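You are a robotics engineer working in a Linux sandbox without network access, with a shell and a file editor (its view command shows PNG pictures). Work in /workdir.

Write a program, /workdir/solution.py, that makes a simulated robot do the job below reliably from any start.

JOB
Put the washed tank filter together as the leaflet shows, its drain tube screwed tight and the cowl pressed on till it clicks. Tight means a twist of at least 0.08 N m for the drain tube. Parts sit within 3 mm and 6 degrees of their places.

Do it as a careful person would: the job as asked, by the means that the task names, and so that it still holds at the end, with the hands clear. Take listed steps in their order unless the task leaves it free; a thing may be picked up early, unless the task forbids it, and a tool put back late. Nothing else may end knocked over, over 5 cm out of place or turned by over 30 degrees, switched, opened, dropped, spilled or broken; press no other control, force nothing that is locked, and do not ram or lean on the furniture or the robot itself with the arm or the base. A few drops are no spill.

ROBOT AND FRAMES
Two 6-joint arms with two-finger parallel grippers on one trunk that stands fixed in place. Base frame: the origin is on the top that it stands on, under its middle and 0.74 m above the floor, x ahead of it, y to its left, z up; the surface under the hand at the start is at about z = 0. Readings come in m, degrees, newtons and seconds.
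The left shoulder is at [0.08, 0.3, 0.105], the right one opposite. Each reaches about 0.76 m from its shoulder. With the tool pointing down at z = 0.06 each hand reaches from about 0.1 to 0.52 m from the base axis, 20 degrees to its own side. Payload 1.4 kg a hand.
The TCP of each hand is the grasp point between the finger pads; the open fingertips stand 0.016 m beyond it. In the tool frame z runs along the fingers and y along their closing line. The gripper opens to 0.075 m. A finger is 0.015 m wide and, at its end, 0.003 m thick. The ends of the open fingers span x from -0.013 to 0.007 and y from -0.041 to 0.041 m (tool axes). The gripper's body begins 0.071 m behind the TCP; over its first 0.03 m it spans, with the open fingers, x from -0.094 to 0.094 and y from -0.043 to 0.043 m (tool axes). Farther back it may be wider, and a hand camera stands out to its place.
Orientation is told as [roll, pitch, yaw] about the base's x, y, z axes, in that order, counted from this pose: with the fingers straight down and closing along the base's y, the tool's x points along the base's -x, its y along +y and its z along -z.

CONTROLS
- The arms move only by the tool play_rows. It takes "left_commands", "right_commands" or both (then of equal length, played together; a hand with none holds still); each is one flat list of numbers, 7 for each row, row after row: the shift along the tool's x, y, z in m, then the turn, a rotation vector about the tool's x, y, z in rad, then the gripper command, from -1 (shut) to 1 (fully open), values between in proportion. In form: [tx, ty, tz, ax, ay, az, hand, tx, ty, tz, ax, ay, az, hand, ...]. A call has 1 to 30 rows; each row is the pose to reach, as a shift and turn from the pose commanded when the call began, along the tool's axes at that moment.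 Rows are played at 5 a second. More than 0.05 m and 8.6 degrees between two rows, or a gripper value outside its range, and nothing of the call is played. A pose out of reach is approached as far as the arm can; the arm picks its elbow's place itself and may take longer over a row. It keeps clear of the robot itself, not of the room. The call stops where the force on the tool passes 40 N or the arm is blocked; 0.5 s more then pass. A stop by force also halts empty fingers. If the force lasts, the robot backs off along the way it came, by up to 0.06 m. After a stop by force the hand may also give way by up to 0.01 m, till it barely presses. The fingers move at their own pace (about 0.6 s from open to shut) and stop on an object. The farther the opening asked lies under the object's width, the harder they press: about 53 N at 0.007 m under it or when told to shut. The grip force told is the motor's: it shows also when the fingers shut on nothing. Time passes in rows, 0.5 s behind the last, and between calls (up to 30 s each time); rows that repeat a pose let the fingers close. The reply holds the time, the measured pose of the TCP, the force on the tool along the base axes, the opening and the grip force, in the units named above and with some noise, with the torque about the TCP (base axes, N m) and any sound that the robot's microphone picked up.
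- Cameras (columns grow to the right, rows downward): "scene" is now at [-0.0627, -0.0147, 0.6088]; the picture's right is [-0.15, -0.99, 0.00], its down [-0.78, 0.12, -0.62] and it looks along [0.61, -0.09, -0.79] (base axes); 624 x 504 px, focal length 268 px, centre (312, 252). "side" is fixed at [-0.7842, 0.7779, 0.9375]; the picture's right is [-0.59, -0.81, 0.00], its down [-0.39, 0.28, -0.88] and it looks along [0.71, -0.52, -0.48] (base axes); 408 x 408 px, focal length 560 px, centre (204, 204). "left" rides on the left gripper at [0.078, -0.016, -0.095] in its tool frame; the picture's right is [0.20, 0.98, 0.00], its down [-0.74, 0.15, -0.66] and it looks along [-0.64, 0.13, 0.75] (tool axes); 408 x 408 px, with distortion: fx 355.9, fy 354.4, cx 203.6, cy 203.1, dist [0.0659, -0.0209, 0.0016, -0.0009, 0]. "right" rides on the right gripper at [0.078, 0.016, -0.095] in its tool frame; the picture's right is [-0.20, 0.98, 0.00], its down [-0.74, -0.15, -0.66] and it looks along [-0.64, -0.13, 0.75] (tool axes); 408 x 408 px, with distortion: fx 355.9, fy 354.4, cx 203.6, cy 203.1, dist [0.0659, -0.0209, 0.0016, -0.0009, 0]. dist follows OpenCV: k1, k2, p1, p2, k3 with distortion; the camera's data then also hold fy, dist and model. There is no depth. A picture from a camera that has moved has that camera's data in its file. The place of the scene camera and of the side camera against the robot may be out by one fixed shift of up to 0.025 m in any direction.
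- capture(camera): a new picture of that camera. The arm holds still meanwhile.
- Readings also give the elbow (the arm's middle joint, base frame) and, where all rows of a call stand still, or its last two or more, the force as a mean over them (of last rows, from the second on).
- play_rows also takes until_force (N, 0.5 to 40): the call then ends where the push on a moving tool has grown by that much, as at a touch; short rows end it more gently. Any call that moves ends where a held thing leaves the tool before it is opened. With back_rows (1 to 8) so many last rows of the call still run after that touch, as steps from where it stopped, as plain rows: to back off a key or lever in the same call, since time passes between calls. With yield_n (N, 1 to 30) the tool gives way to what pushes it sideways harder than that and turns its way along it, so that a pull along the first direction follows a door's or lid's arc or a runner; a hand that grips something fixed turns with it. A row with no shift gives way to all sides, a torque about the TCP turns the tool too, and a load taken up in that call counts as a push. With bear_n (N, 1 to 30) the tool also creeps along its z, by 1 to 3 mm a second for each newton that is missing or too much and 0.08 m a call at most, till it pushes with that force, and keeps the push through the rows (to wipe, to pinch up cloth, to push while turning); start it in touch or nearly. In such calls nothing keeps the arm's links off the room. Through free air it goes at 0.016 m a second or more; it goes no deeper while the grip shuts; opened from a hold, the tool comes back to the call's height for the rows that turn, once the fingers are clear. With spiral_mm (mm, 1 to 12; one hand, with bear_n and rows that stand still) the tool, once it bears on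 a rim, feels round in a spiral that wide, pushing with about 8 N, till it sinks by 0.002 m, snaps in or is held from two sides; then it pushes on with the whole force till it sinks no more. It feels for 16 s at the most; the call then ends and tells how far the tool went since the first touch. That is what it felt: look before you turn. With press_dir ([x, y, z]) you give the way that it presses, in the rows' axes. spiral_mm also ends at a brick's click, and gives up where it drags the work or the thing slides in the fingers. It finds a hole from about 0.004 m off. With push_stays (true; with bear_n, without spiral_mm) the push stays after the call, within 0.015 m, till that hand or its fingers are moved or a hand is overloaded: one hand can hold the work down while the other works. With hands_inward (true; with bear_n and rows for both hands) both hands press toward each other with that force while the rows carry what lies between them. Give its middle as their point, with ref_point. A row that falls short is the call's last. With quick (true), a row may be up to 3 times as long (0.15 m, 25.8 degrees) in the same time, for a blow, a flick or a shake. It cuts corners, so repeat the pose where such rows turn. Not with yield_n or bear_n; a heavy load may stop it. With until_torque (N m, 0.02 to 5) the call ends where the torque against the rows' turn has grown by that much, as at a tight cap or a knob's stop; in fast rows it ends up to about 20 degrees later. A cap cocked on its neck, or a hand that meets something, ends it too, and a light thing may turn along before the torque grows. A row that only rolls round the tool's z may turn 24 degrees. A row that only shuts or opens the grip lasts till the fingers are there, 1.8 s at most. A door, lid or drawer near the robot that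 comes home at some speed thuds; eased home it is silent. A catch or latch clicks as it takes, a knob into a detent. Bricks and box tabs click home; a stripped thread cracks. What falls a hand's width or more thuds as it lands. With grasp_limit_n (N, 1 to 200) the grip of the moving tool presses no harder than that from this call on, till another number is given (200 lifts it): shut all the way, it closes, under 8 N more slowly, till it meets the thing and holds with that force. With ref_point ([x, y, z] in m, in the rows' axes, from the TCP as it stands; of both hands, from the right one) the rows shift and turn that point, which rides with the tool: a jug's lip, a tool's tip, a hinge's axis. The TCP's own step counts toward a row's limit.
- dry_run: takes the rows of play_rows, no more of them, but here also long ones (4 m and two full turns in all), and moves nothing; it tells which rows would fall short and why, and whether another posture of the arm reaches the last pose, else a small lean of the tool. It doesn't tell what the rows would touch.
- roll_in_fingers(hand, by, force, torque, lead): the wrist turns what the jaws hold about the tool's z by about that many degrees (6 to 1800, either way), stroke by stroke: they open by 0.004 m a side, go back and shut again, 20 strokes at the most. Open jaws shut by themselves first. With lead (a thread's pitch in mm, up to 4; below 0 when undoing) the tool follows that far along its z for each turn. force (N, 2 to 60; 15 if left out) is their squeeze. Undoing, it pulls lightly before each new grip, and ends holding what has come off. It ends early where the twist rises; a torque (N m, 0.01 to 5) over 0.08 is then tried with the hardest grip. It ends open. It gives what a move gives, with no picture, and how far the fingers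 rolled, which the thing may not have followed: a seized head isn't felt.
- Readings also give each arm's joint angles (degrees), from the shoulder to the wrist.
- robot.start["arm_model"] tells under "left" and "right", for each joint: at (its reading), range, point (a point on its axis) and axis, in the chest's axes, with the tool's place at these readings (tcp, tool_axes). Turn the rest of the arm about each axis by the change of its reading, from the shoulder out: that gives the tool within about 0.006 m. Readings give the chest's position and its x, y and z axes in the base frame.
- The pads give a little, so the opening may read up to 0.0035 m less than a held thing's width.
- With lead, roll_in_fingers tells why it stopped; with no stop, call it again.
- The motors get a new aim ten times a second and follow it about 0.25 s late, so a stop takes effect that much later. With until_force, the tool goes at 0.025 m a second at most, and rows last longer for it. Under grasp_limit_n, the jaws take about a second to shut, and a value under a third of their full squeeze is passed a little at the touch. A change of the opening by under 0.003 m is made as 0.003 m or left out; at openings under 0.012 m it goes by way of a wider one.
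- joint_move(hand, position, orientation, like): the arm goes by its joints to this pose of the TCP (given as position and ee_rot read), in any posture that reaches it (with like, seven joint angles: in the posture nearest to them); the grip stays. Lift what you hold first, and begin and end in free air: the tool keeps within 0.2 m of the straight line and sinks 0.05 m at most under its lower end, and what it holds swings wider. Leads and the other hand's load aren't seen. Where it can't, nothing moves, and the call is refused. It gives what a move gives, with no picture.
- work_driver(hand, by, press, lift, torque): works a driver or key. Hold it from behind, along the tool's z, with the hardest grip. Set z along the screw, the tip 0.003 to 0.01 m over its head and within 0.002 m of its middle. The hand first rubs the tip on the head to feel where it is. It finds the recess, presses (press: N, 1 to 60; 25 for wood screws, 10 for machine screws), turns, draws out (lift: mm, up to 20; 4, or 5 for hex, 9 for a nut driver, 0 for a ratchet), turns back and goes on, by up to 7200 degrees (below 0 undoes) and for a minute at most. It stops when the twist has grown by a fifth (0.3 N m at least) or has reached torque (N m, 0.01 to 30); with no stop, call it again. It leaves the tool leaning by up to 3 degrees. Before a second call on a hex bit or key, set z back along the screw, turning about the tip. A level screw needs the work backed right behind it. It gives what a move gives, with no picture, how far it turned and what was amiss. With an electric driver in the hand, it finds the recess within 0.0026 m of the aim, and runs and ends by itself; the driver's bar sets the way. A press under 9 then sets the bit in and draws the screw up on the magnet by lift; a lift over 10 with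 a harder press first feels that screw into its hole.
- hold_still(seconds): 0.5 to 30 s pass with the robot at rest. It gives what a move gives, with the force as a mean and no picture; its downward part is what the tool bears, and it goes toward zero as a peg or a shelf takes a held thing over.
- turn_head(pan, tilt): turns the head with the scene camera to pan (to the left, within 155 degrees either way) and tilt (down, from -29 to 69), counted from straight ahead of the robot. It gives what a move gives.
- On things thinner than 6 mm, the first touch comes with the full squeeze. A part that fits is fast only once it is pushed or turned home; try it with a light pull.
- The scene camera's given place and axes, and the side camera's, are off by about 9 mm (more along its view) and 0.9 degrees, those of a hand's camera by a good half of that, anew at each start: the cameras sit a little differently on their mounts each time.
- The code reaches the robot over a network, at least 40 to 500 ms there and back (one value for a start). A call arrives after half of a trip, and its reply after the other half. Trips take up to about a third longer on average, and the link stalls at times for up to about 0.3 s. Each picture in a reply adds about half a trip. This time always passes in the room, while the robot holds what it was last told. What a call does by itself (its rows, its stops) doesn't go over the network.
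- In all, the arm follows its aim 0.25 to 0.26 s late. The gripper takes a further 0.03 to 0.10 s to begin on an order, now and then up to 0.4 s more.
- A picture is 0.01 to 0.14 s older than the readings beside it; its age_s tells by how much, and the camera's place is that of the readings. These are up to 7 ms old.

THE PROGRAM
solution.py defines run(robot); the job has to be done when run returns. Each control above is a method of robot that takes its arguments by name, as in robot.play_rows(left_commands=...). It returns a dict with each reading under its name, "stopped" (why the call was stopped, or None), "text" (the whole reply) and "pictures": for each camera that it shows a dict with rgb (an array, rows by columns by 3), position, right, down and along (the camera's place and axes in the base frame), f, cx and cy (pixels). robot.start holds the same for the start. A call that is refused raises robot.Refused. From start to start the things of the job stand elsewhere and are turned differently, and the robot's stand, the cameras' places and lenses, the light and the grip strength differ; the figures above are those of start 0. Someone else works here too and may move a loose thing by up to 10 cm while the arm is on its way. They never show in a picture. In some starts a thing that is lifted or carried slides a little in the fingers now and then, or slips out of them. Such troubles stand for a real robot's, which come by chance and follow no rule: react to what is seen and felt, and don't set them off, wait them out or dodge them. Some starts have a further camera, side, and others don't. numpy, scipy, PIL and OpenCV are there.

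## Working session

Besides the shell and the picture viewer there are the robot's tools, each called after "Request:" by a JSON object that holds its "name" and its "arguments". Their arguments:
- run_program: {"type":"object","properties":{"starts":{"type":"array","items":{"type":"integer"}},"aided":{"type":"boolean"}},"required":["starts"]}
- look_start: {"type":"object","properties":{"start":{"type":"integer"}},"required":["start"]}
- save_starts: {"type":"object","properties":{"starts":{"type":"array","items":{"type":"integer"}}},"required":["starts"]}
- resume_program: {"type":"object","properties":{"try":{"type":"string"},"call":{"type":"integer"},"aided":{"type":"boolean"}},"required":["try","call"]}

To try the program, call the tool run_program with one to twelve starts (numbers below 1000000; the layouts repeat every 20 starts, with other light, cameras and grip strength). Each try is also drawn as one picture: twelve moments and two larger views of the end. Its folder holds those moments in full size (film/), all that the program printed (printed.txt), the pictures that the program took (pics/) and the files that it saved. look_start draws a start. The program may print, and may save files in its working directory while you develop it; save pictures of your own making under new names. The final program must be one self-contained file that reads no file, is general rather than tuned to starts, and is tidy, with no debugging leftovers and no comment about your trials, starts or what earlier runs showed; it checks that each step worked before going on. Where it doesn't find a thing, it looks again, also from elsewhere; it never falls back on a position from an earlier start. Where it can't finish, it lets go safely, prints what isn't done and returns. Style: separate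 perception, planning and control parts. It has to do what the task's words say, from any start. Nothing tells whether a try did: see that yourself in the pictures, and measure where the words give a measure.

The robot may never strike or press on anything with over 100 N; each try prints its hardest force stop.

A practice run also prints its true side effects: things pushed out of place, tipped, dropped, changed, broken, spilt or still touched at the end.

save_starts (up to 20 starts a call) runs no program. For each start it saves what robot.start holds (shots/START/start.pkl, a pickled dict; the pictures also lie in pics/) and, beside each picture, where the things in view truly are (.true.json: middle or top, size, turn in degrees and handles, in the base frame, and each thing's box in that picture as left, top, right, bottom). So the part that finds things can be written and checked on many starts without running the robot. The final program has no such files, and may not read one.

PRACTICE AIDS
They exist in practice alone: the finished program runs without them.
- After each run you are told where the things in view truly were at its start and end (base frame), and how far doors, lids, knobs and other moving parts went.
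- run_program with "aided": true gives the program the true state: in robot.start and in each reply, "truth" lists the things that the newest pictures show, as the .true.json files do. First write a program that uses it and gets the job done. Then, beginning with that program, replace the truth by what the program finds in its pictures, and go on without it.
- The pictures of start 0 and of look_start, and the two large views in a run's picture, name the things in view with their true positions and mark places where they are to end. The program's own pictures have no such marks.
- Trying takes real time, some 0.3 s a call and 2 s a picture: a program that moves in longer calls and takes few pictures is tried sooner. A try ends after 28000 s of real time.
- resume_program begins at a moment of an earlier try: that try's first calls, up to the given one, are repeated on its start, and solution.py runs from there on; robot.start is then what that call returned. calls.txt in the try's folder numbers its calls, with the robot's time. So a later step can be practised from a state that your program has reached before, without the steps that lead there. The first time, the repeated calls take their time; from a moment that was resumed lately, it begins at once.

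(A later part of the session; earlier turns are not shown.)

```bash
cd /workdir && cat src/1_geometry.py src/2_models.py
```

```text
"""Puts the tank filter together: seal, mesh filter, crumb basket, drain tube, cowl.

Perception fits edge models of the parts to the pictures and keeps one joint estimate of
where the parts, the cameras and the hands truly are. Planning picks a hand, a grasp and a
clear path. Control moves the soft arms by that estimate. The job strings the steps together
and checks each of them.
"""
import contextlib
import copy
import itertools
import re
from collections import namedtuple

import cv2
import numpy as np
from scipy.spatial.transform import Rotation

MM = 1e-3
DEG = np.pi / 180
HANDS = ("left", "right")
UP = np.array([0.0, 0.0, 1.0])
FINGERS_DOWN = np.diag([-1.0, 1.0, -1.0])
FINGERTIP = 16.6 * MM
FULL_GAP = 75 * MM


class StepFailed(Exception):
    """A step could not be done; the text says why."""


class ThingLost(Exception):
    """A thing can't be found anywhere."""


def other_hand(hand):
    return HANDS[1 - HANDS.index(hand)]


# ======================================================================================
# Geometry
# ======================================================================================

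def turn(rotvec):
    return Rotation.from_rotvec(rotvec).as_matrix()


def turn_of(matrix):
    return Rotation.from_matrix(matrix).as_rotvec()


def about(axis, angle):
    """Rotations about one coordinate axis, for one angle or an array of them."""
    angle = np.asarray(angle, float)
    i, j = (axis + 1) % 3, (axis + 2) % 3
    out = np.zeros(angle.shape + (3, 3))
    out[..., axis, axis] = 1
    out[..., i, i] = out[..., j, j] = np.cos(angle)
    out[..., j, i] = np.sin(angle)
    out[..., i, j] = -np.sin(angle)
    return out


def pose(position=(0, 0, 0), rotation=np.eye(3)):
    position, rotation = np.asarray(position, float), np.asarray(rotation, float)
    out = np.zeros(np.broadcast_shapes(position.shape[:-1], rotation.shape[:-2]) + (4, 4))
    out[..., :3, :3], out[..., :3, 3], out[..., 3, 3] = rotation, position, 1
    return out


def spun(angle):
    return pose(rotation=about(2, angle))


def inverse(frame):
    return np.linalg.inv(frame)


def apply(frame, points):
    points = np.asarray(points, float)
    moved = points @ np.swapaxes(frame[..., :3, :3], -1, -2)
    return moved + (frame[..., None, :3, 3] if points.ndim > 1 else frame[..., :3, 3])


def nudged(frame, change):
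    """A frame shifted, and turned about its own origin, along its parent's axes."""
    return pose(frame[..., :3, 3] + change[..., :3], turn(change[..., 3:]) @ frame[..., :3, :3])


def difference(frame, reference):
    """The change that nudges the reference onto the frame."""
    swing = turn_of(frame[..., :3, :3] @ np.swapaxes(reference[..., :3, :3], -1, -2))
    return np.concatenate([frame[..., :3, 3] - reference[..., :3, 3], swing], -1)


def shifted(frame, shift):
    return pose(frame[..., :3, 3] + shift, frame[..., :3, :3])


def raised(frame, height):
    return shifted(frame, UP * height)


def between(start, end, shares):
    return nudged(start, np.multiply.outer(shares, difference(end, start)))


def unit(vectors):
    return vectors / (np.linalg.norm(vectors, axis=-1, keepdims=True) + 1e-12)


def swing_onto(source, target):
    """The smallest rotation that takes one direction onto another."""
    normal = np.cross(source, target)
    return turn(unit(normal) * np.arctan2(np.linalg.norm(normal), source @ target))


def unspun(frame, like):
    """The frame of a round thing, spun about its own axis to be as near to another frame as can be."""
    return pose(frame[:3, 3], swing_onto(like[:3, 2], frame[:3, 2]) @ like[:3, :3])


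def lean_of(frame):
    return np.arccos(np.clip(frame[2, 2], -1, 1))


def spread(shift, swing, axes=np.eye(3)):
    """The covariance of a frame from its doubts (mm and degrees) along three axes."""
    root = np.kron(np.eye(2), axes) * np.r_[np.ones(3) * shift * MM, np.ones(3) * swing * DEG]
    return root @ root.T


class Kinematics:
    """Closed-form kinematics of one arm; both arms use the right arm's signs for their joints."""

    STIFFNESS = np.array([78, 78, 78, 20, 20, 20])

    def __init__(self, start, hand):
        model, used = start["arm_model"][hand], [0, 1, 3, 4, 5, 6]
        points = np.array(model["point"])[used] + start["chest position"]
        axes = unit(np.array(model["axis"])[used])
        at = np.radians(model["at"])[used]
        frame, rest = np.eye(4), []
        for point, axis, angle in zip(points, axes, np.radians([0, 0, 90, 90, 90, 0]) - at):
            rest.append(apply(frame, point))
            rotation = turn(axis * angle)
            frame = frame @ pose(point - rotation @ point, rotation)
        tcp = apply(frame, np.add(model["tcp"], start["chest position"]))
        wrist = np.array([rest[5][0], rest[5][1], rest[4][2]])
        forearm = rest[3] - rest[2]
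        self.base = np.array([rest[0][0], rest[0][1], rest[1][2]])
        self.offset = rest[1][0] - rest[0][0]
        self.upper = rest[2][2] - rest[1][2]
        self.fore = np.hypot(forearm[0], forearm[2])
        self.crook = np.arctan2(forearm[2], forearm[0])
        self.link = rest[3][2] - wrist[2]
        self.tool = FINGERS_DOWN @ (tcp - wrist)
        self.limits = np.radians(model["range"])[used]
        self.limits[0] = np.sort(self.limits[0] * np.sign(axes[0, 2]))
        self.limits[4] -= np.pi / 2

    def skeleton(self, joints):
        """Shoulder, elbow, forearm end and wrist."""
        pitch = np.cumsum(joints[..., 1:4], -1) - [0, self.crook, 0]
        lengths = [self.upper, self.fore, self.link]
        lead = np.zeros(joints.shape[:-1] + (1,))
        out = self.offset + np.concatenate([lead, np.cumsum(np.sin(pitch) * lengths, -1)], -1)
        high = np.concatenate([lead, np.cumsum(np.cos(pitch) * lengths, -1)], -1)
        return self.base + np.stack([out * np.cos(joints[..., :1]), out * np.sin(joints[..., :1]), high], -1)

    @staticmethod
    def wrist_axes(joints):
        """The axes of the link that carries the wrist; they are the base's when it hangs down straight ahead."""
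        return about(2, joints[..., 0]) @ about(1, joints[..., 1:4].sum(-1) - np.pi)

    def forward(self, joints):
        rotation = self.wrist_axes(joints) @ FINGERS_DOWN @ about(0, joints[..., 4]) @ about(2, joints[..., 5])
        return pose(self.skeleton(joints)[..., 3, :] + rotation @ self.tool, rotation)

    def solve(self, frames):
        """Joint angles for tool poses, and how far (rad) they stay from the arm's limits."""
        rotation = frames[..., :3, :3]
        wrist = frames[..., :3, 3] - rotation @ self.tool - self.base
        yaw = np.arctan2(wrist[..., 1], wrist[..., 0])
        behind = np.abs(yaw) > 125 * DEG
        yaw = np.where(behind, yaw - np.pi * np.sign(yaw), yaw)
        local = about(2, -yaw) @ rotation
        pitch = np.arctan2(local[..., 0, 2], local[..., 2, 2])
        pitch = np.where(pitch < -np.pi / 6, pitch + 2 * np.pi, pitch)
        side = -np.arcsin(np.clip(local[..., 1, 2], -1, 1))
        roll = np.arctan2(local[..., 1, 0], local[..., 1, 1])
        out = np.hypot(wrist[..., 0], wrist[..., 1]) * np.where(behind, -1, 1)
        out = out - self.offset - self.link * np.sin(pitch)
        high = wrist[..., 2] - self.link * np.cos(pitch)
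        cosine = (out ** 2 + high ** 2 - self.upper ** 2 - self.fore ** 2) / (2 * self.upper * self.fore)
        bend = np.arccos(np.clip(cosine, -1, 1))
        shoulder = np.arctan2(out, high) - np.arctan2(self.fore * np.sin(bend), self.upper + self.fore * np.cos(bend))
        elbow = bend + self.crook
        joints = np.stack([yaw, shoulder, elbow, pitch - shoulder - elbow, side, roll], -1)
        return joints, np.where(np.abs(cosine) < 1, self.margin(joints), -1.0)

    def loaded(self, joints, force):
        """The aims with which the soft arm bears down with this force where it is held at rows of joint angles."""
        tips = self.forward(joints[:, None] + 1e-6 * np.eye(7, 6, -1))[..., 2, :] @ [0, 0, FINGERTIP, 1]
        return joints - force * (tips[:, 1:] - tips[:, :1]) / 1e-6 / self.STIFFNESS

    def margin(self, joints):
        free = np.minimum(joints - self.limits[:, 0], self.limits[:, 1] - joints).min(-1)
        return np.minimum(free, joints[..., 2] - self.crook - 10 * DEG)


# ======================================================================================
# Models of the parts and of the robot's body (sizes in mm)
# ======================================================================================

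PLAIN, RED, YELLOW, BLUE, BLACK, GREY, STEEL = range(7)


class Outline(namedtuple("Outline", "points along outward rim tint")):
    """Points on a model's edges; rim marks those on its silhouette."""

    @classmethod
    def of(cls, points, along, outward, rim, tint):
        count = len(points)
        return cls(points, np.broadcast_to(along, (count, 3)), np.broadcast_to(outward, (count, 3)),
                   np.broadcast_to(rim, count), np.full(count, tint))

    @classmethod
    def joined(cls, outlines):
        return cls(*map(np.concatenate, zip(*outlines)))

    def take(self, which):
        return Outline(*(field[which] for field in self))

    def thinned(self, most):
        return self.take(slice(None, None, len(self.points) // most + 1))


def box_distance(beyond):
    """Signed distance from a box, given how far points lie beyond each pair of its faces."""
    return np.sqrt(sum(np.maximum(b, 0) ** 2 for b in beyond)) + np.minimum(np.maximum.reduce(beyond), 0)


class Turned:
    """A body of revolution: corners (radius, height) counter-clockwise; faint ones leave no clear edge from above."""

    def __init__(self, corners, tint=PLAIN, faint=(), at=(0, 0, 0)):
        self.corners, self.tint, self.faint, self.at = np.array(corners) * MM, tint, faint, np.array(at) * MM
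        self.sides = np.roll(self.corners, -1, 0) - self.corners
        self.normals = unit(self.sides[:, ::-1] * [1, -1])
        self.drums = [(max(r, r + dr), z, z + dz) for (r, z), (dr, dz) in zip(self.corners, self.sides) if dz > 0]

    def moved_to(self, point):
        twin = copy.copy(self)
        twin.at = point
        return twin

    def skin(self):
        """Points on the outside."""
        ring = about(2, np.arange(12) * 30 * DEG)[:, :, 0]
        return self.at + np.concatenate([ring * r + UP * z for r, low, high in self.drums
                                         for z in np.linspace(low, high, int((high - low) / 0.02) + 2)])

    def distance(self, points):
        points = points - self.at
        radius, height = np.hypot(points[..., 0], points[..., 1]), points[..., 2]
        return np.minimum.reduce([box_distance([radius - r, np.maximum(low - height, height - high)])
                                  for r, low, high in self.drums])

    def hides(self, eye, points):
        """Which points lie behind the body as seen from the eye."""
        rays, eye = points - eye, eye - self.at
        a, b, c = rays[:, 0] ** 2 + rays[:, 1] ** 2, rays[:, :2] @ eye[:2], eye[:2] @ eye[:2]
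        hidden = np.zeros(len(rays), bool)
        for (r, z), (dr, dz) in zip(self.corners, self.sides):
            if dz == 0:
                t = (z - eye[2]) / (rays[:, 2] + 1e-12)
                radius = np.sqrt(np.abs(a * t * t + 2 * b * t + c))
                hidden |= (t > 0) & (t < 0.995) & ((radius - r) * (radius - r - dr) < 0)
                continue
            slope, level = dr / dz * rays[:, 2], r + dr / dz * (eye[2] - z)
            square, half = a - slope ** 2 + 1e-15, b - level * slope
            gap = half ** 2 - square * (c - level ** 2)
            for sign in (-1, 1):
                t = (sign * np.sqrt(np.abs(gap)) - half) / square
                share = (eye[2] + t * rays[:, 2] - z) / dz
                hidden |= (gap > 0) & (t > 0) & (t < 0.995) & (share >= 0) & (share <= 1)
        return hidden

    def outline(self, eye, step):
        eye, pieces = eye - self.at, []
        for i, (r, z) in enumerate(self.corners):
            before, after = self.normals[i - 1], self.normals[i]
            if r > 0 and (i not in self.faint or eye[2] < z == 0):
                spokes = about(2, np.linspace(0, 2 * np.pi, max(12, int(2 * np.pi * r / step)), endpoint=False))
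                points = spokes @ [r, 0, z]
                faces = [spokes @ [n[0], 0, n[1]] for n in (before, after)]
                first, second = (((eye - points) * face).sum(1) > 0 for face in faces)
                convex = before[0] * after[1] > before[1] * after[0]
                ring = Outline.of(points + self.at, spokes[:, :, 1], unit(sum(faces)), first != second, self.tint)
                pieces.append(ring.take(first | second if convex else first & second))
            count = int(np.linalg.norm(self.sides[i]) / step)
            cosine = (after[0] * r - after[1] * (eye[2] - z)) / (after[0] * np.hypot(*eye[:2]) + 1e-12)
            if after[0] > 0.3 and count and abs(cosine) < 1:
                flank = [r, z] + np.outer((np.arange(count) + 0.5) / count, self.sides[i])
                for spoke in about(2, np.arctan2(eye[1], eye[0]) + np.arccos(cosine) * np.array([-1, 1])):
                    plane = spoke[:, ::2].T
                    pieces.append(Outline.of(flank @ plane + self.at, unit(self.sides[i]) @ plane,
                                             after @ plane, True, self.tint))
        return Outline.joined(pieces)


class Slab:
    """A square plate: corners (half width, height) of its edge, from the bottom up."""

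    def __init__(self, corners, tint=PLAIN):
        self.corners, self.tint = np.array(corners) * MM, tint
        self.half, self.top = self.corners.max(0)

    def distance(self, points):
        return box_distance([np.abs(points[..., 0]) - self.half, np.abs(points[..., 1]) - self.half,
                             points[..., 2] - self.top])

    def borders(self):
        """The corners of four strips that hold the plate's edges."""
        strip = np.array([*itertools.product((self.half - 7 * MM, self.half), (-self.half, self.half), (0, self.top))])
        return apply(spun(np.arange(4) * 90 * DEG), strip)

    def hides(self, eye, points):
        return np.zeros(len(points), bool)

    def outline(self, eye, step):
        pieces, run = [], np.arange(5 * MM - self.half, self.half - 5 * MM, 1.5 * step)
        for side in about(2, np.arange(4) * 90 * DEG):
            rise = np.arctan2(eye[2] - self.corners[:, 1], eye @ side[:, 0] - self.corners[:, 0])
            half, height = self.corners[rise.argmax()]
            outward = side @ [np.sin(rise.max()), 0, -np.cos(rise.max())]
            pieces.append(Outline.of(side @ [half, 0, height] + np.outer(run, side[:, 1]), side[:, 1],
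                                     outward, True, self.tint))
        return Outline.joined(pieces)


class Fingers:
    """The silhouette of the open fingers in their own hand's camera, in the tool frame."""

    CORNERS = np.array([[6.1, 24.4, -52], [5.8, 7.5, -10.9], [5.6, 2.7, 16.8], [5, 0, 16.4],
                        [-5.4, 0, 16.4], [-18.1, 0, 2.35], [-53.7, 2.5, -37]]) * MM
    OUTWARD = unit(np.array([[1, 1, 0], [1, 1, 0], [1, 0, 1], [0, -1, 1], [-1, -1, 1], [-1, -1, 1]]))

    def __init__(self, gap):
        self.gap = gap

    def hides(self, eye, points):
        return np.zeros(len(points), bool)

    def outline(self, eye, step):
        pieces = []
        for mirror in np.array([[1, 1, 1], [1, -1, 1]]):
            corners = (self.CORNERS + [0, self.gap / 2, 0]) * mirror
            for start, side, outward in zip(corners, np.diff(corners, axis=0), self.OUTWARD * mirror):
                count = int(np.linalg.norm(side) / step) + 1
                points = start + np.outer((np.arange(count) + 0.5) / count, side)
                pieces.append(Outline.of(points, unit(side), outward, True, BLACK))
        return Outline.joined(pieces)


class Thing:
    """A rigid thing made of shapes."""

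    def __init__(self, *shapes):
        self.shapes = shapes

    def distance(self, points):
        return np.minimum.reduce([shape.distance(points) for shape in self.shapes])

    def hides(self, eye, points):
        return np.logical_or.reduce([shape.hides(eye, points) for shape in self.shapes])

    def outline(self, eye, step):
        """The edges that the thing does not hide itself."""
        outline = Outline.joined([shape.outline(eye, step) for shape in self.shapes])
        return outline.take(~self.hides(eye, outline.points + 0.1 * MM * outline.outward))


class Part(Thing):
    """A round loose part; its frame lies in the middle of its bottom face."""

    def __init__(self, shape, lying_slope):
        super().__init__(shape)
        self.radius, self.height = shape.corners.max(0)
        self.skin, self.lying_slope = shape.skin(), lying_slope * DEG
        self.other_end = pose(UP * self.height, about(0, np.pi))


PARTS = {
    "seal": Part(Turned([(17, 0), (29, 0), (29, 10), (17, 10)], RED), 0),
    "basket": Part(Turned([(11, 0), (24.3, 0), (24.3, 41), (29, 41), (29, 51), (22.6, 51), (20.7, 49.4),
                           (20.7, 3), (11, 3)], YELLOW, faint=(0, 2, 7)), 6.5),
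    "cowl": Part(Turned([(10, 0), (17, 0), (17, 19.7), (11.1, 26), (0, 26), (0, 12), (10, 12)], BLACK, faint=(6,)), 0),
    "mesh": Part(Turned([(25.4, 0), (29, 0), (29, 70), (25.4, 70)], STEEL, faint=(0,)), 0),
    "tube": Part(Turned([(0, 0), (10, 0), (10, 95), (15, 99.1), (15, 127), (9.8, 127), (9.8, 137.7), (8.5, 138.45),
                         (7.6, 138.45), (0, 138.45)], GREY, faint=(2, 5, 7)), 2.9),
}
ALIKE_AT_BOTH_ENDS = ("seal", "mesh")
BOARD = Slab([(99.5, 0), (99.8, 1.6), (100, 7), (98.5, 8.2)], BLUE)
HOLDER = Turned([(11.5, 8), (16, 8), (16, 28), (11.5, 28)], faint=(0, 1), at=(58, 62, 0))
PLATE = Slab([(64.5, 0), (65, 1), (65, 9), (64, 10)])
WALL = Turned([(30.7, 10), (36, 10), (36, 28), (32.1, 28), (30.7, 25.5)], faint=(0,))
BOSS = Turned([(10.6, 10), (15.7, 10), (15.7, 28), (11.8, 28), (10.6, 26.3)], YELLOW, faint=(0,))
SLABS = {"board": BOARD, "sump": PLATE}
THINGS = {"board": Thing(BOARD, HOLDER), "sump": Thing(PLATE, WALL, BOSS), **PARTS}

# How a part can come to rest on the stack: its foot's height in its place, that on the rim above, and its greatest lean there.
STACK_RESTS = {"seal": (10, 28, 30), "mesh": (20, 28, 12), "basket": (50, 91, 30), "tube": (14, 54, 30), "cowl": (140, 153, 20)}

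CAMERA_MOUNTS = {"left": pose([0.078, -0.016, -0.0945], turn([-0.5989, -0.4883, 1.3038])),
                 "right": pose([0.078, 0.016, -0.0945], turn([-0.5147, -0.6318, 1.6902]))}
TABLE_MIDDLE, TABLE_SPAN = np.array([0.32, 0, 0]), np.array([0.31, 0.5, 0])
HEAD_POST = np.array([[0, 0, 0.03], [-0.02, 0, 0.2], [-0.05, 0, 0.4], [-0.07, 0, 0.6]])


def gripper_blocks(hand, gap):
    """The gripper as convex blocks of 8 corners in the tool frame: the fingers', then the body's and the camera's."""
    def block(*sections):
        return [[x, y, z] for z, xs, ys in sections for x in xs for y in ys]

    finger = [(16.6, -5.4, 2.8), (2.4, -18.1, 5.2), (-10.9, -31, 7.5), (-37, -58, 18.2), (-50, -94, 26), (-65, -94, 29)]
    inner, side = gap / 2 / MM, np.sign(CAMERA_MOUNTS[hand][1, 3])
    fingers = [block(*[(z, (far, 6), (sign * inner, sign * (inner + thick))) for z, far, thick in pair])
               for sign in (-1, 1) for pair in zip(finger, finger[1:])]
    body = [block((-64, (-94, 7), (-52, 52)), (-100, (-94, 7), (-52, 52))),
            block((-100, (-76, -12), (-32, 32)), (-150, (-76, -12), (-32, 32))),
            block((-105, (-12, 70), (0, side * 30)), (-125, (-12, 70), (0, side * 30))),
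            block((-89, (70, 104), (0, side * 36)), (-123, (70, 104), (0, side * 36)))]
    return np.array(fingers) * MM, np.array(body) * MM


def arm_balls(arm, joints):
    """Middles and radii of balls that cover an arm from its foot to its wrist and the motor that stands out there."""
    bones = arm.skeleton(joints)
    foot = np.broadcast_to(arm.base * [1, 1, 0.3], bones[..., :1, :].shape)
    shares = np.linspace(0, 1, 5, endpoint=False)[:, None]
    links = [bones[..., i, None, :] * (1 - shares) + bones[..., i + 1, None, :] * shares for i in (0, 1)]
    motor = bones[..., 3:, :] + 62 * MM * arm.wrist_axes(joints)[..., None, :, 0]
    radii = np.r_[55, 55, 45, 42, 42, 45, 55, 45, 40, 40, 40, 45, 45, 45] * MM
    return np.concatenate([foot, *links, bones[..., 2:, :], motor], -2), radii
```

```bash
cd /workdir && cat src/4_planning.py
```

```text
# ======================================================================================
# Planning (all poses and joint angles are true ones, not readings)
# ======================================================================================

def block_skin(blocks, spacing):
    """Points on the faces of blocks."""
    points = []
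    for corners in blocks.reshape(-1, 2, 2, 2, 3):
        counts = [int(np.linalg.norm(np.diff(corners, axis=k), axis=-1).max() / spacing) + 2 for k in range(3)]
        shares = [np.linspace([1, 0], [0, 1], count) for count in counts]
        inner = np.zeros(counts, bool)
        inner[1:-1, 1:-1, 1:-1] = True
        points.append(np.einsum("ia,jb,kc,abcx->ijkx", *shares, corners)[~inner])
    return np.concatenate(points)


class Room:
    """How far one arm, with its fingers at some gap, stays from everything else.

    A part that is being handled is no obstacle; with carrying, it rides in the fingers. The arm is meant to come
    near the things named in near ("table" included), so the distances to them count several times. A tube that
    hasn't been found may be standing in its holder. The other arm is parked unless its posture is given.
    """

    PLENTY = 60 * MM
    TRAVEL_CLEARANCE = 20 * MM

    def __init__(self, world, hand, gap, handled=None, carrying=False, near=(), other_posture=None):
        self.world, self.hand, self.arm, self.near = world, hand, world.arms[hand], near
        fingers, body = gripper_blocks(hand, gap)
        self.points = np.concatenate([block_skin(fingers, 14 * MM), block_skin(body, 22 * MM)])
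        self.extremes = np.concatenate([body.reshape(-1, 3), self.points[::11]])
        if carrying:
            self.points = np.concatenate([self.points, apply(world.local(handled), PARTS[handled].skin)])
        self.things = {name: world.frame(name) for name in world.carriers if name != handled}
        if world.knows("board") and not world.knows("tube"):
            self.things["tube"] = world.frame("board") @ pose(HOLDER.at + UP * BOARD.top)
        other = other_hand(hand)
        if other_posture is None:
            other_posture = world.solve(other, parking_pose(world, other))[0]
        middles, radii = arm_balls(world.arms[other], other_posture)
        blocks = apply(world.arms[other].forward(other_posture), np.concatenate(gripper_blocks(other, world.gaps[other])))
        post = np.concatenate([np.linspace(low, high, 4, endpoint=False) for low, high in zip(HEAD_POST, HEAD_POST[1:])])
        self.balls = np.concatenate([middles, blocks.mean(1), post])
        self.radii = np.r_[radii, np.linalg.norm(np.ptp(blocks, axis=1), axis=1) / 2, 0.06, np.full(len(post) - 1, 0.035)]
        self.back, self.side = np.max([[0.25, 0.42], *map(self._far_corner, {handled, *SLABS} & {*world.carried(None)})], 0)

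    def _far_corner(self, name):
        """The leaflet stands behind the work and other work lies beside it, so the room is taken to end there."""
        frame = self.world.frame(name)
        if name in PARTS:
            return np.abs(apply(frame, PARTS[name].skin)[:, :2]).max(0) + [10 * MM, 50 * MM]
        return np.abs(frame[:2, 3]) + 0.12

    def _weight(self, name):
        return 4 if name in self.near else 1

    def clearance(self, joints):
        """The least distance at each posture."""
        flat = joints.reshape(-1, 6)
        batches = np.array_split(flat, len(flat) // 300 + 1)
        return np.concatenate([self._distances(batch).min(1) for batch in batches]).reshape(joints.shape[:-1])

    def _distances(self, joints):
        """For rows of joint angles, the distance to each obstacle."""
        own, own_radii = arm_balls(self.arm, joints)
        points = np.concatenate([apply(self.arm.forward(joints), self.points), own[:, 4:]], 1)
        radii = np.r_[np.zeros(len(self.points)), own_radii[4:]]
        x, y, z = np.moveaxis(points, -1, 0)
        behind = 0.94 * (self.back + 0.35 * z - x) + 30 * MM
        beside = np.maximum(self.side - np.abs(y), z - 0.1)
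        distances = [(np.minimum(behind, beside) - radii).min(1), (z - radii).min(1) * self._weight("table")]
        for name, frame in self.things.items():
            reach = (0.15 if name in ("board", "tube") else 0.1) + self.PLENTY
            close = (x - frame[0, 3]) ** 2 + (y - frame[1, 3]) ** 2 + (z - frame[2, 3]) ** 2 < (reach + radii) ** 2
            local, free = apply(inverse(frame), points[close]), np.full(x.shape, self.PLENTY)
            for shape in THINGS[name].shapes:
                weight = max(self._weight(name), self._weight("table") if isinstance(shape, Slab) else 1)
                free[close] = np.minimum(free[close], (shape.distance(local) - radii[close.nonzero()[1]]) * weight)
            distances.append(free.min(1))
        coarse = np.r_[0:len(self.points):7, len(self.points):points.shape[1]]
        robot = np.linalg.norm(points[:, coarse, None] - self.balls, axis=-1) - self.radii - radii[coarse, None]
        return np.minimum(np.column_stack([*distances, robot.min((1, 2)), self.own_clearance(joints)]), self.PLENTY)

    def own_clearance(self, joints):
        """How far the gripper stays from its own shoulder and upper arm at rows of joint angles."""
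        middles, radii = arm_balls(self.arm, joints)
        points = apply(self.arm.forward(joints), self.extremes)
        return (np.linalg.norm(points[:, :, None] - middles[:, None, :6], axis=-1) - radii[:6]).min((1, 2)) + 5 * MM

    def route(self, start, goal):
        """Postures to pass through, on straight lines between joint angles, ending with the goal.

        Near a cramped end the way may be as cramped, but it never cuts into what that end is clear of.
        """
        rng = np.random.default_rng(0)
        ends = self._distances(np.array([start, goal]))
        ends = np.minimum(ends, np.maximum(ends.min(1, keepdims=True), 5 * MM))
        options = [[goal]]
        for count, scatter in ((1, 0.15), (1, 0.3), (2, 0.2), (2, 0.4)):
            for _ in range(60):
                shares = np.sort(rng.random(count))[:, None]
                vias = start + shares * (goal - start) + rng.normal([0, -0.6, -0.3, 0, 0, 0], 1, (count, 6)) * scatter
                if self.arm.margin(vias).min() > 7 * DEG:
                    options.append([*vias, goal])
        paths = [self._sampled([start, *option]) for option in options]
        spots = [self.arm.forward(path)[:, :3, 3] for path in paths]
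        runs = [np.r_[0, np.cumsum(np.linalg.norm(np.diff(spot, axis=0), axis=1))] for spot in spots]
        order = np.argsort([run[-1] + 0.002 * len(run) + 0.03 * len(option) for run, option in zip(runs, options)])
        for wanted in (self.TRAVEL_CLEARANCE, self.TRAVEL_CLEARANCE / 2):
            for i in order:
                growth = 0.1 * runs[i][:, None]
                need = np.minimum(wanted, np.minimum(ends[0] + growth, ends[1] + growth[-1] - growth) - MM)
                if all((self._distances(paths[i][k::3]) >= need[k::3]).all() for k in (1, 0, 2) if k < len(need)):
                    return options[i]
        raise StepFailed("there is no clear way for the arm")

    @staticmethod
    def _sampled(postures):
        legs = [np.linspace(a, b, int(np.abs(b - a).max() / (2 * DEG)) + 2) for a, b in zip(postures, postures[1:])]
        return np.concatenate(legs)

    def appraise(self, frames, least=1.5 * MM, enough=14 * MM, push=0):
        """For rows of tool poses (options, stations): a cost for each option, infinite if it can't be done.

        At the first station the arm should be able to bear down with the push.
        """
        joints, margin = self.world.solve(self.hand, frames)
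        margin, cost = margin.min(-1), np.full(len(frames), np.inf)
        fit = (margin > 4 * DEG) & (np.abs(np.diff(joints, axis=1)).max((1, 2), initial=0) < 60 * DEG)
        if fit.any():
            free = self.clearance(joints[fit]).min(-1)
            wrist = (joints[fit, 0, 4] / (45 * DEG)) ** 2 + (joints[fit, 0, 5] / (90 * DEG)) ** 2
            cramped = 8 * ramp(free, enough, 0) ** 2 + 2 * ramp(margin[fit], 14 * DEG, 4 * DEG) ** 2
            if push:
                aims = self.arm.loaded(joints[fit, 0], push)
                cramped += np.maximum(0, -self.own_clearance(aims) / (2 * MM)) + np.maximum(0, 4 - self.arm.margin(aims) / DEG)
            cost[fit] = np.where(free > least, wrist + cramped, np.inf)
        return cost


# Where the fingertips take a part (mm over its foot), its width there, the grip (N), the tool's angles to the part's
# axis with the best first (below 0 with the tool rolled half round), and how far (mm) beside the axis the hold is.
Hold = namedtuple("Hold", "height width force tilts aside", defaults=[0])
ACROSS = (60, 70, 50, 80, 90, 100, 110, -90, -70, -110)
FROM_THE_FOOT = (135, 145, 125, 160, 175, -160, -140)
HOLDS = {
    "upright": {
        "seal": [Hold(4.5, 13, 14, (15, 5, 25, 35, 45), side) for side in (22.3, -22.3)],
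        "mesh": [Hold(32, 58, 20, (12, 2, 22, 32, 45, 60)), Hold(48, 58, 20, (12, 22, 32, 45, 60))],
        "basket": [Hold(43.5, 58, 20, (12, 2, 22, 32, 45, 55))],
        "tube": [Hold(101, 30, 35, (22, 12, 32, 45, 60))],
        "cowl": [Hold(6, 34, 35, (15, 5, 25, 35, 45))],
    },
    "lying": {
        "seal": [Hold(5, 58, 10, ACROSS)],
        "mesh": [Hold(45, 58, 20, ACROSS), Hold(25, 58, 20, ACROSS)],
        "basket": [Hold(46, 58, 20, ACROSS), Hold(25, 49, 20, ACROSS)],
        "tube": [Hold(110, 30, 35, ACROSS), *(Hold(height, 20, 35, (90, 75, 105, -90)) for height in (78, 55, 30))],
        "cowl": [Hold(10, 34, 35, ACROSS)],
    },
    "inverted": {
        "basket": [Hold(25, 49, 20, FROM_THE_FOOT)],
        "tube": [Hold(30, 20, 35, FROM_THE_FOOT)],
        "cowl": [Hold(10, 34, 35, FROM_THE_FOOT)],
    },
}
# The pushes (N) that are tried in turn until a part is down on its seat; the parts are in the leaflet's order.
PUSHES = {"seal": (3,), "mesh": (6, 10), "basket": (6, 10), "tube": (4, 8), "cowl": (20, 30, 38)}
# These two are measured from the foot of the sump; on the seal, the force is a push.
KNURL = Hold(124, 30, 15, (12, 22, 32))
SEAL_TOP = Hold(20, 40, 35, (0, 6, 12))

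Grasp = namedtuple("Grasp", "cost hand tool width force")
NO_GRASP = Grasp(np.inf, None, None, 0, 0)
# Where a part is let go, the openings that its foot enters on the way down, from the top, and the cost of going on.
Seat = namedtuple("Seat", "frame mouths onward", defaults=[0])

SPIN_STEP = 8 * DEG
SPINS = spun(np.arange(45) * SPIN_STEP)
APPROACH = 55 * MM
LIFT = 35 * MM
HOVER = 22 * MM


def backed(frames, distance):
    return frames @ pose([0, 0, -distance])


def opening_for(width):
    return min(FULL_GAP, width + 17 * MM)


def holding_pose(hold, tilt, beyond=0.0):
    """The tool in the part's frame, with the fingertips some way beyond the part's axis."""
    return backed(pose([0, hold.aside * MM, hold.height * MM], about(1, -tilt * DEG) @ FINGERS_DOWN), FINGERTIP - beyond)


def reach_cost(world, hand, frame):
    return 4 * np.linalg.norm(world.arms[hand].base[:2] - frame[:2, 3])


def level(world, name, height):
    """The upright frame on a thing's axis, some mm over its foot."""
    return pose(apply(world.frame(name), UP * height * MM))


def seat_of(world, name):
    rest, *mouths = {"seal": [("sump", 26.5), ("sump", 28)],
                     "mesh": [("sump", 20.5), ("sump", 28)],
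                     "basket": [("mesh", 29), ("mesh", 70)],
                     "tube": [("sump", 20.5), ("basket", 51), ("basket", 3), ("sump", 28)],
                     "cowl": [("tube", 127), ("tube", 138)]}[name]
    return Seat(level(world, *rest), [level(world, *mouth) for mouth in mouths])


def plan_offers(world, name):
    """The shifts from an opening's middle at which a held part is offered to it in turn.

    A foot that lands on a rim skids away from the soft arm's shoulder, the long tube's most easily. Offered on the near
    side, it skids into the opening.
    """
    inward = unit((world.arms[world.holder(name)].base - world.frame("sump")[:3, 3]) * [1, 1, 0])
    offers = [(1.3 if name == "tube" else 0, 0), (1.3, 0), (2.6, 0), (1.3, 1.4), (1.3, -1.4), (-1, 0)]
    return np.array(offers) * MM @ [inward, np.cross(UP, inward)]


def placing_costs(world, hand, name, in_hand, opening, seat):
    """For each spin of the part about its axis: the cost of lowering it onto a seat and leaving it there."""
    depth = seat.mouths[0][2, 3] - seat.frame[2, 3] if seat.mouths else 0
    tools = seat.frame @ SPINS @ inverse(in_hand)
    stations = np.stack([*(raised(tools, height) for height in (2 * MM, depth / 2 + MM, depth + HOVER)), backed(tools, APPROACH)], 1)
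    room = Room(world, hand, opening, name, near=world.stack() if seat.mouths else ["table"])
    return room.appraise(stations, enough=20 * MM, push=PUSHES[name][-1] if seat.mouths else 0)


def plan_grasp(world, name, frame, seats, failed=()):
    """The best hand and hold to pick a part at a frame and bring it to one of the seats, and that seat.

    Grasps like those that failed before cost more.
    """
    stance, options = stance_of(frame), [(NO_GRASP, None)]
    for hand in HANDS if seats else ():
        for rank, hold in enumerate(HOLDS[stance].get(name, ())):
            opening = opening_for(hold.width * MM)
            room = Room(world, hand, opening, name, near=["table", *(world.stack() if world.carriers[name] else [])])
            for place, tilt in enumerate(hold.tilts):
                tool = holding_pose(hold, tilt, 0 if stance == "upright" else 7 * MM)
                at = frame @ SPINS @ tool
                picking = room.appraise(np.stack([at, backed(at, APPROACH / 2), backed(at, APPROACH), raised(at, LIFT)], 1))
                for other, tried in failed:
                    picking += 3 * (other == hand) * (np.linalg.norm(difference(at, tried)[:, 3:], axis=1) < 25 * DEG)
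                for seat in seats if np.isfinite(picking.min()) else ():
                    cost = picking.min() + placing_costs(world, hand, name, inverse(tool), opening, seat).min()
                    cost += 0.35 * place + 1.5 * rank + reach_cost(world, hand, seat.frame) + seat.onward
                    grasp = Grasp(cost, hand, SPINS[picking.argmin()] @ tool, hold.width * MM, hold.force)
                    options.append((grasp, seat))
    return min(options, key=lambda option: option[0].cost)


def other_end_is_better(world, name, failed):
    """Whether a part is easier to bring to its seat with its other end for its foot."""
    frame, home = world.frame(name), seat_of(world, name)
    as_it_is, swapped = ((plan_grasp(world, name, each, [home], failed)[0].cost, lean_of(each))
                         for each in (frame, frame @ PARTS[name].other_end))
    return swapped < as_it_is


def free_spots(world, name, count):
    """Level spots with room around them for a part, the nearest to it and to the middle of the table first."""
    spots, radius = table_grid(world, TABLE_MIDDLE, 0.3, 20 * MM), max(PARTS[name].height / 2, PARTS[name].radius) + 10 * MM
    spots = spots[(spots[:, 0] > 0.1 + radius) & (spots[:, 0] < world.frame("board")[0, 3] + 0.08)]
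    rims = world.support(spots[:, None] + radius * SPINS[::3, :3, 0])
    spots = (spots + np.outer(rims[:, 0], UP))[np.ptp(rims, axis=1) == 0]
    room = np.min([shape.distance(apply(inverse(world.frame(other)), spots + 15 * MM * UP)) - radius
                   for other in world.carriers if other != name
                   for shape in THINGS[other].shapes if not isinstance(shape, Slab)], 0)
    cost = np.linalg.norm(spots - world.frame(name)[:3, 3], axis=1) + np.linalg.norm(spots - [0.28, -0.03, 0], axis=1)
    cost, chosen = cost + 0.5 * ramp(room, 70 * MM, 0) ** 2 + 10 * (room < 10 * MM), []
    for _ in range(count):
        chosen.append(spots[cost.argmin()])
        cost = cost + 5 * (np.linalg.norm(spots - chosen[-1], axis=1) < radius + 30 * MM)
    return chosen


def resting_seats(name, spot):
    """The ways to leave a part on a spot; the tube doesn't stand safely and the seal doesn't stay on its edge."""
    upright = [] if name == "tube" else [pose(spot)]
    lying = [] if name == "seal" else pose(spot, about(2, np.arange(8) * 45 * DEG)) @ resting_bodies(name, "lying")
    return [Seat(frame, []) for frame in (*upright, *lying)]


def plan_next_move(world, name, failed):
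    """A grasp and a seat for a part: its own seat, or else a rest from which that is easier to get to.

    An upturned part may have to be moved into the open as it is, and be let go a little over the table to get it on its side.
    """
    frame, home = world.frame(name), seat_of(world, name)
    move = plan_grasp(world, name, frame, [home], failed)
    for rank, spot in enumerate(free_spots(world, name, 8)):
        if move[0].cost < (np.inf if stance_of(frame) == "upright" else 12 + 2 * rank):
            break
        rests = [rest._replace(onward=min(plan_grasp(world, name, rest.frame, [home])[0].cost, 40) + 2)
                 for rest in resting_seats(name, spot)]
        if stance_of(frame) == "inverted":
            rests += [Seat(raised(rest.frame, 15 * MM), [], rest.onward + 5) for rest in rests]
            rests += [Seat(pose(spot) @ resting_bodies(name, "inverted")[0], [], 80)]
        move = min(move, plan_grasp(world, name, frame, rests, failed), key=lambda option: option[0].cost)
    if not np.isfinite(move[0].cost):
        raise StepFailed(f"no hand can take the {name} where it is and bring it to its place")
    return move


def plan_rest(world, name, opening):
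    """A tool pose at which a held part can be let go out of the way, on the table or else as little over it as can be."""
    for height in np.arange(0, 50, 12) * MM:
        seats = [seat for spot in free_spots(world, name, 8) for seat in resting_seats(name, spot + height * UP)]
        costs = np.array([placing_costs(world, world.holder(name), name, world.local(name), opening, seat)
                          + 3 * (stance_of(seat.frame) == "lying") for seat in seats])
        if np.isfinite(costs.min()):
            seat, spin = np.unravel_index(costs.argmin(), costs.shape)
            return seats[seat].frame @ SPINS[spin] @ inverse(world.local(name))
    raise StepFailed(f"there is no place to put the {name} down")


def plan_tamping(world, across):
    """A hand, and its pose over the sump's middle with both fingertips on the seal, across an earlier pose if given."""
    options = []
    for hand in HANDS:
        room = Room(world, hand, SEAL_TOP.width * MM, "seal", near=["sump"])
        for place, tilt in enumerate(SEAL_TOP.tilts):
            tools = SPINS @ holding_pose(SEAL_TOP, tilt)
            at = level(world, "sump", 0) @ tools
            cost = room.appraise(np.stack([raised(at, 14 * MM), raised(at, APPROACH)], 1), push=1.3 * SEAL_TOP.force)
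            cost += place + reach_cost(world, hand, at[0])
            cost += 0 if across is None else 3 * (tools[:, :3, 1] @ across[:3, 1]) ** 2
            options.append((cost.min(), hand, tools[cost.argmin()]))
    cost, hand, tool = min(options, key=lambda option: option[0])
    if not np.isfinite(cost):
        raise StepFailed("no hand can press on the seal")
    return hand, tool


def plan_strokes(world):
    """A hand for screwing the tube in, its pose over the sump's middle halfway through a stroke, and the stroke's angle."""
    options, axis = [], level(world, "sump", 0)
    for hand in HANDS:
        room = Room(world, hand, opening_for(KNURL.width * MM), "tube", near=world.stack())
        for place, tilt in enumerate(KNURL.tilts):
            tools = SPINS @ holding_pose(KNURL, tilt, 4 * MM)
            costs = room.appraise(np.stack([axis @ tools, raised(axis @ tools, -3 * MM)], 1))
            approach = room.appraise(backed(axis @ tools, APPROACH)[:, None])
            for half in (7, 5, 3):
                cost = np.mean([approach, *(np.roll(costs, step) for step in range(-half, half + 1))], 0)
                cost += 0.35 * place + 10 / half + reach_cost(world, hand, axis)
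                options.append((cost.min(), hand, tools[cost.argmin()], 2 * half * SPIN_STEP))
    cost, *strokes = min(options, key=lambda option: option[0])
    if not np.isfinite(cost):
        raise StepFailed("no hand can turn the tube")
    return strokes


def plan_view(world, hand, spot, distance, bearing=0.0, other_postures=(None,)):
    """A tool pose from which the hand's camera has a spot above its fingers, seen from about this bearing, or None."""
    arm, mount = world.arms[hand], CAMERA_MOUNTS[hand]
    ahead = np.arctan2(*(spot - arm.base)[1::-1])
    choices = np.meshgrid(np.arange(-90, 91, 15) * DEG, np.arange(-20, 41, 10) * DEG, [0.8, 1, 1.2, 1.5])
    swings, tilts, ranges = (choice.ravel() for choice in choices)
    rotations = about(2, ahead + swings) @ about(1, -tilts) @ FINGERS_DOWN
    sight = apply(mount, np.outer(ranges * distance, unit(np.array([0, -0.22, 1]))))
    tools = pose(spot - np.einsum("nij,nj->ni", rotations, sight), rotations)
    rooms = [Room(world, hand, world.gaps[hand], other_posture=posture) for posture in other_postures]
    cost = sum(room.appraise(tools[:, None], least=15 * MM, enough=Room.PLENTY) for room in rooms)
    cost += 3 * (swings - bearing) ** 2 + 4 * (tilts + 0.1) ** 2 + 8 * (ranges - 1) ** 2
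    return tools[cost.argmin()] if np.isfinite(cost.min()) else None


def parking_pose(world, hand):
    """Drawn back on the arm's own side, clear of the work and of the scene camera's view."""
    base = world.arms[hand].base
    heading = about(2, np.sign(base[1]) * 12 * DEG)
    return pose(base * [1, 1, 0] + heading @ [0.2, 0, 0.19], heading @ about(1, -25 * DEG) @ FINGERS_DOWN)
```

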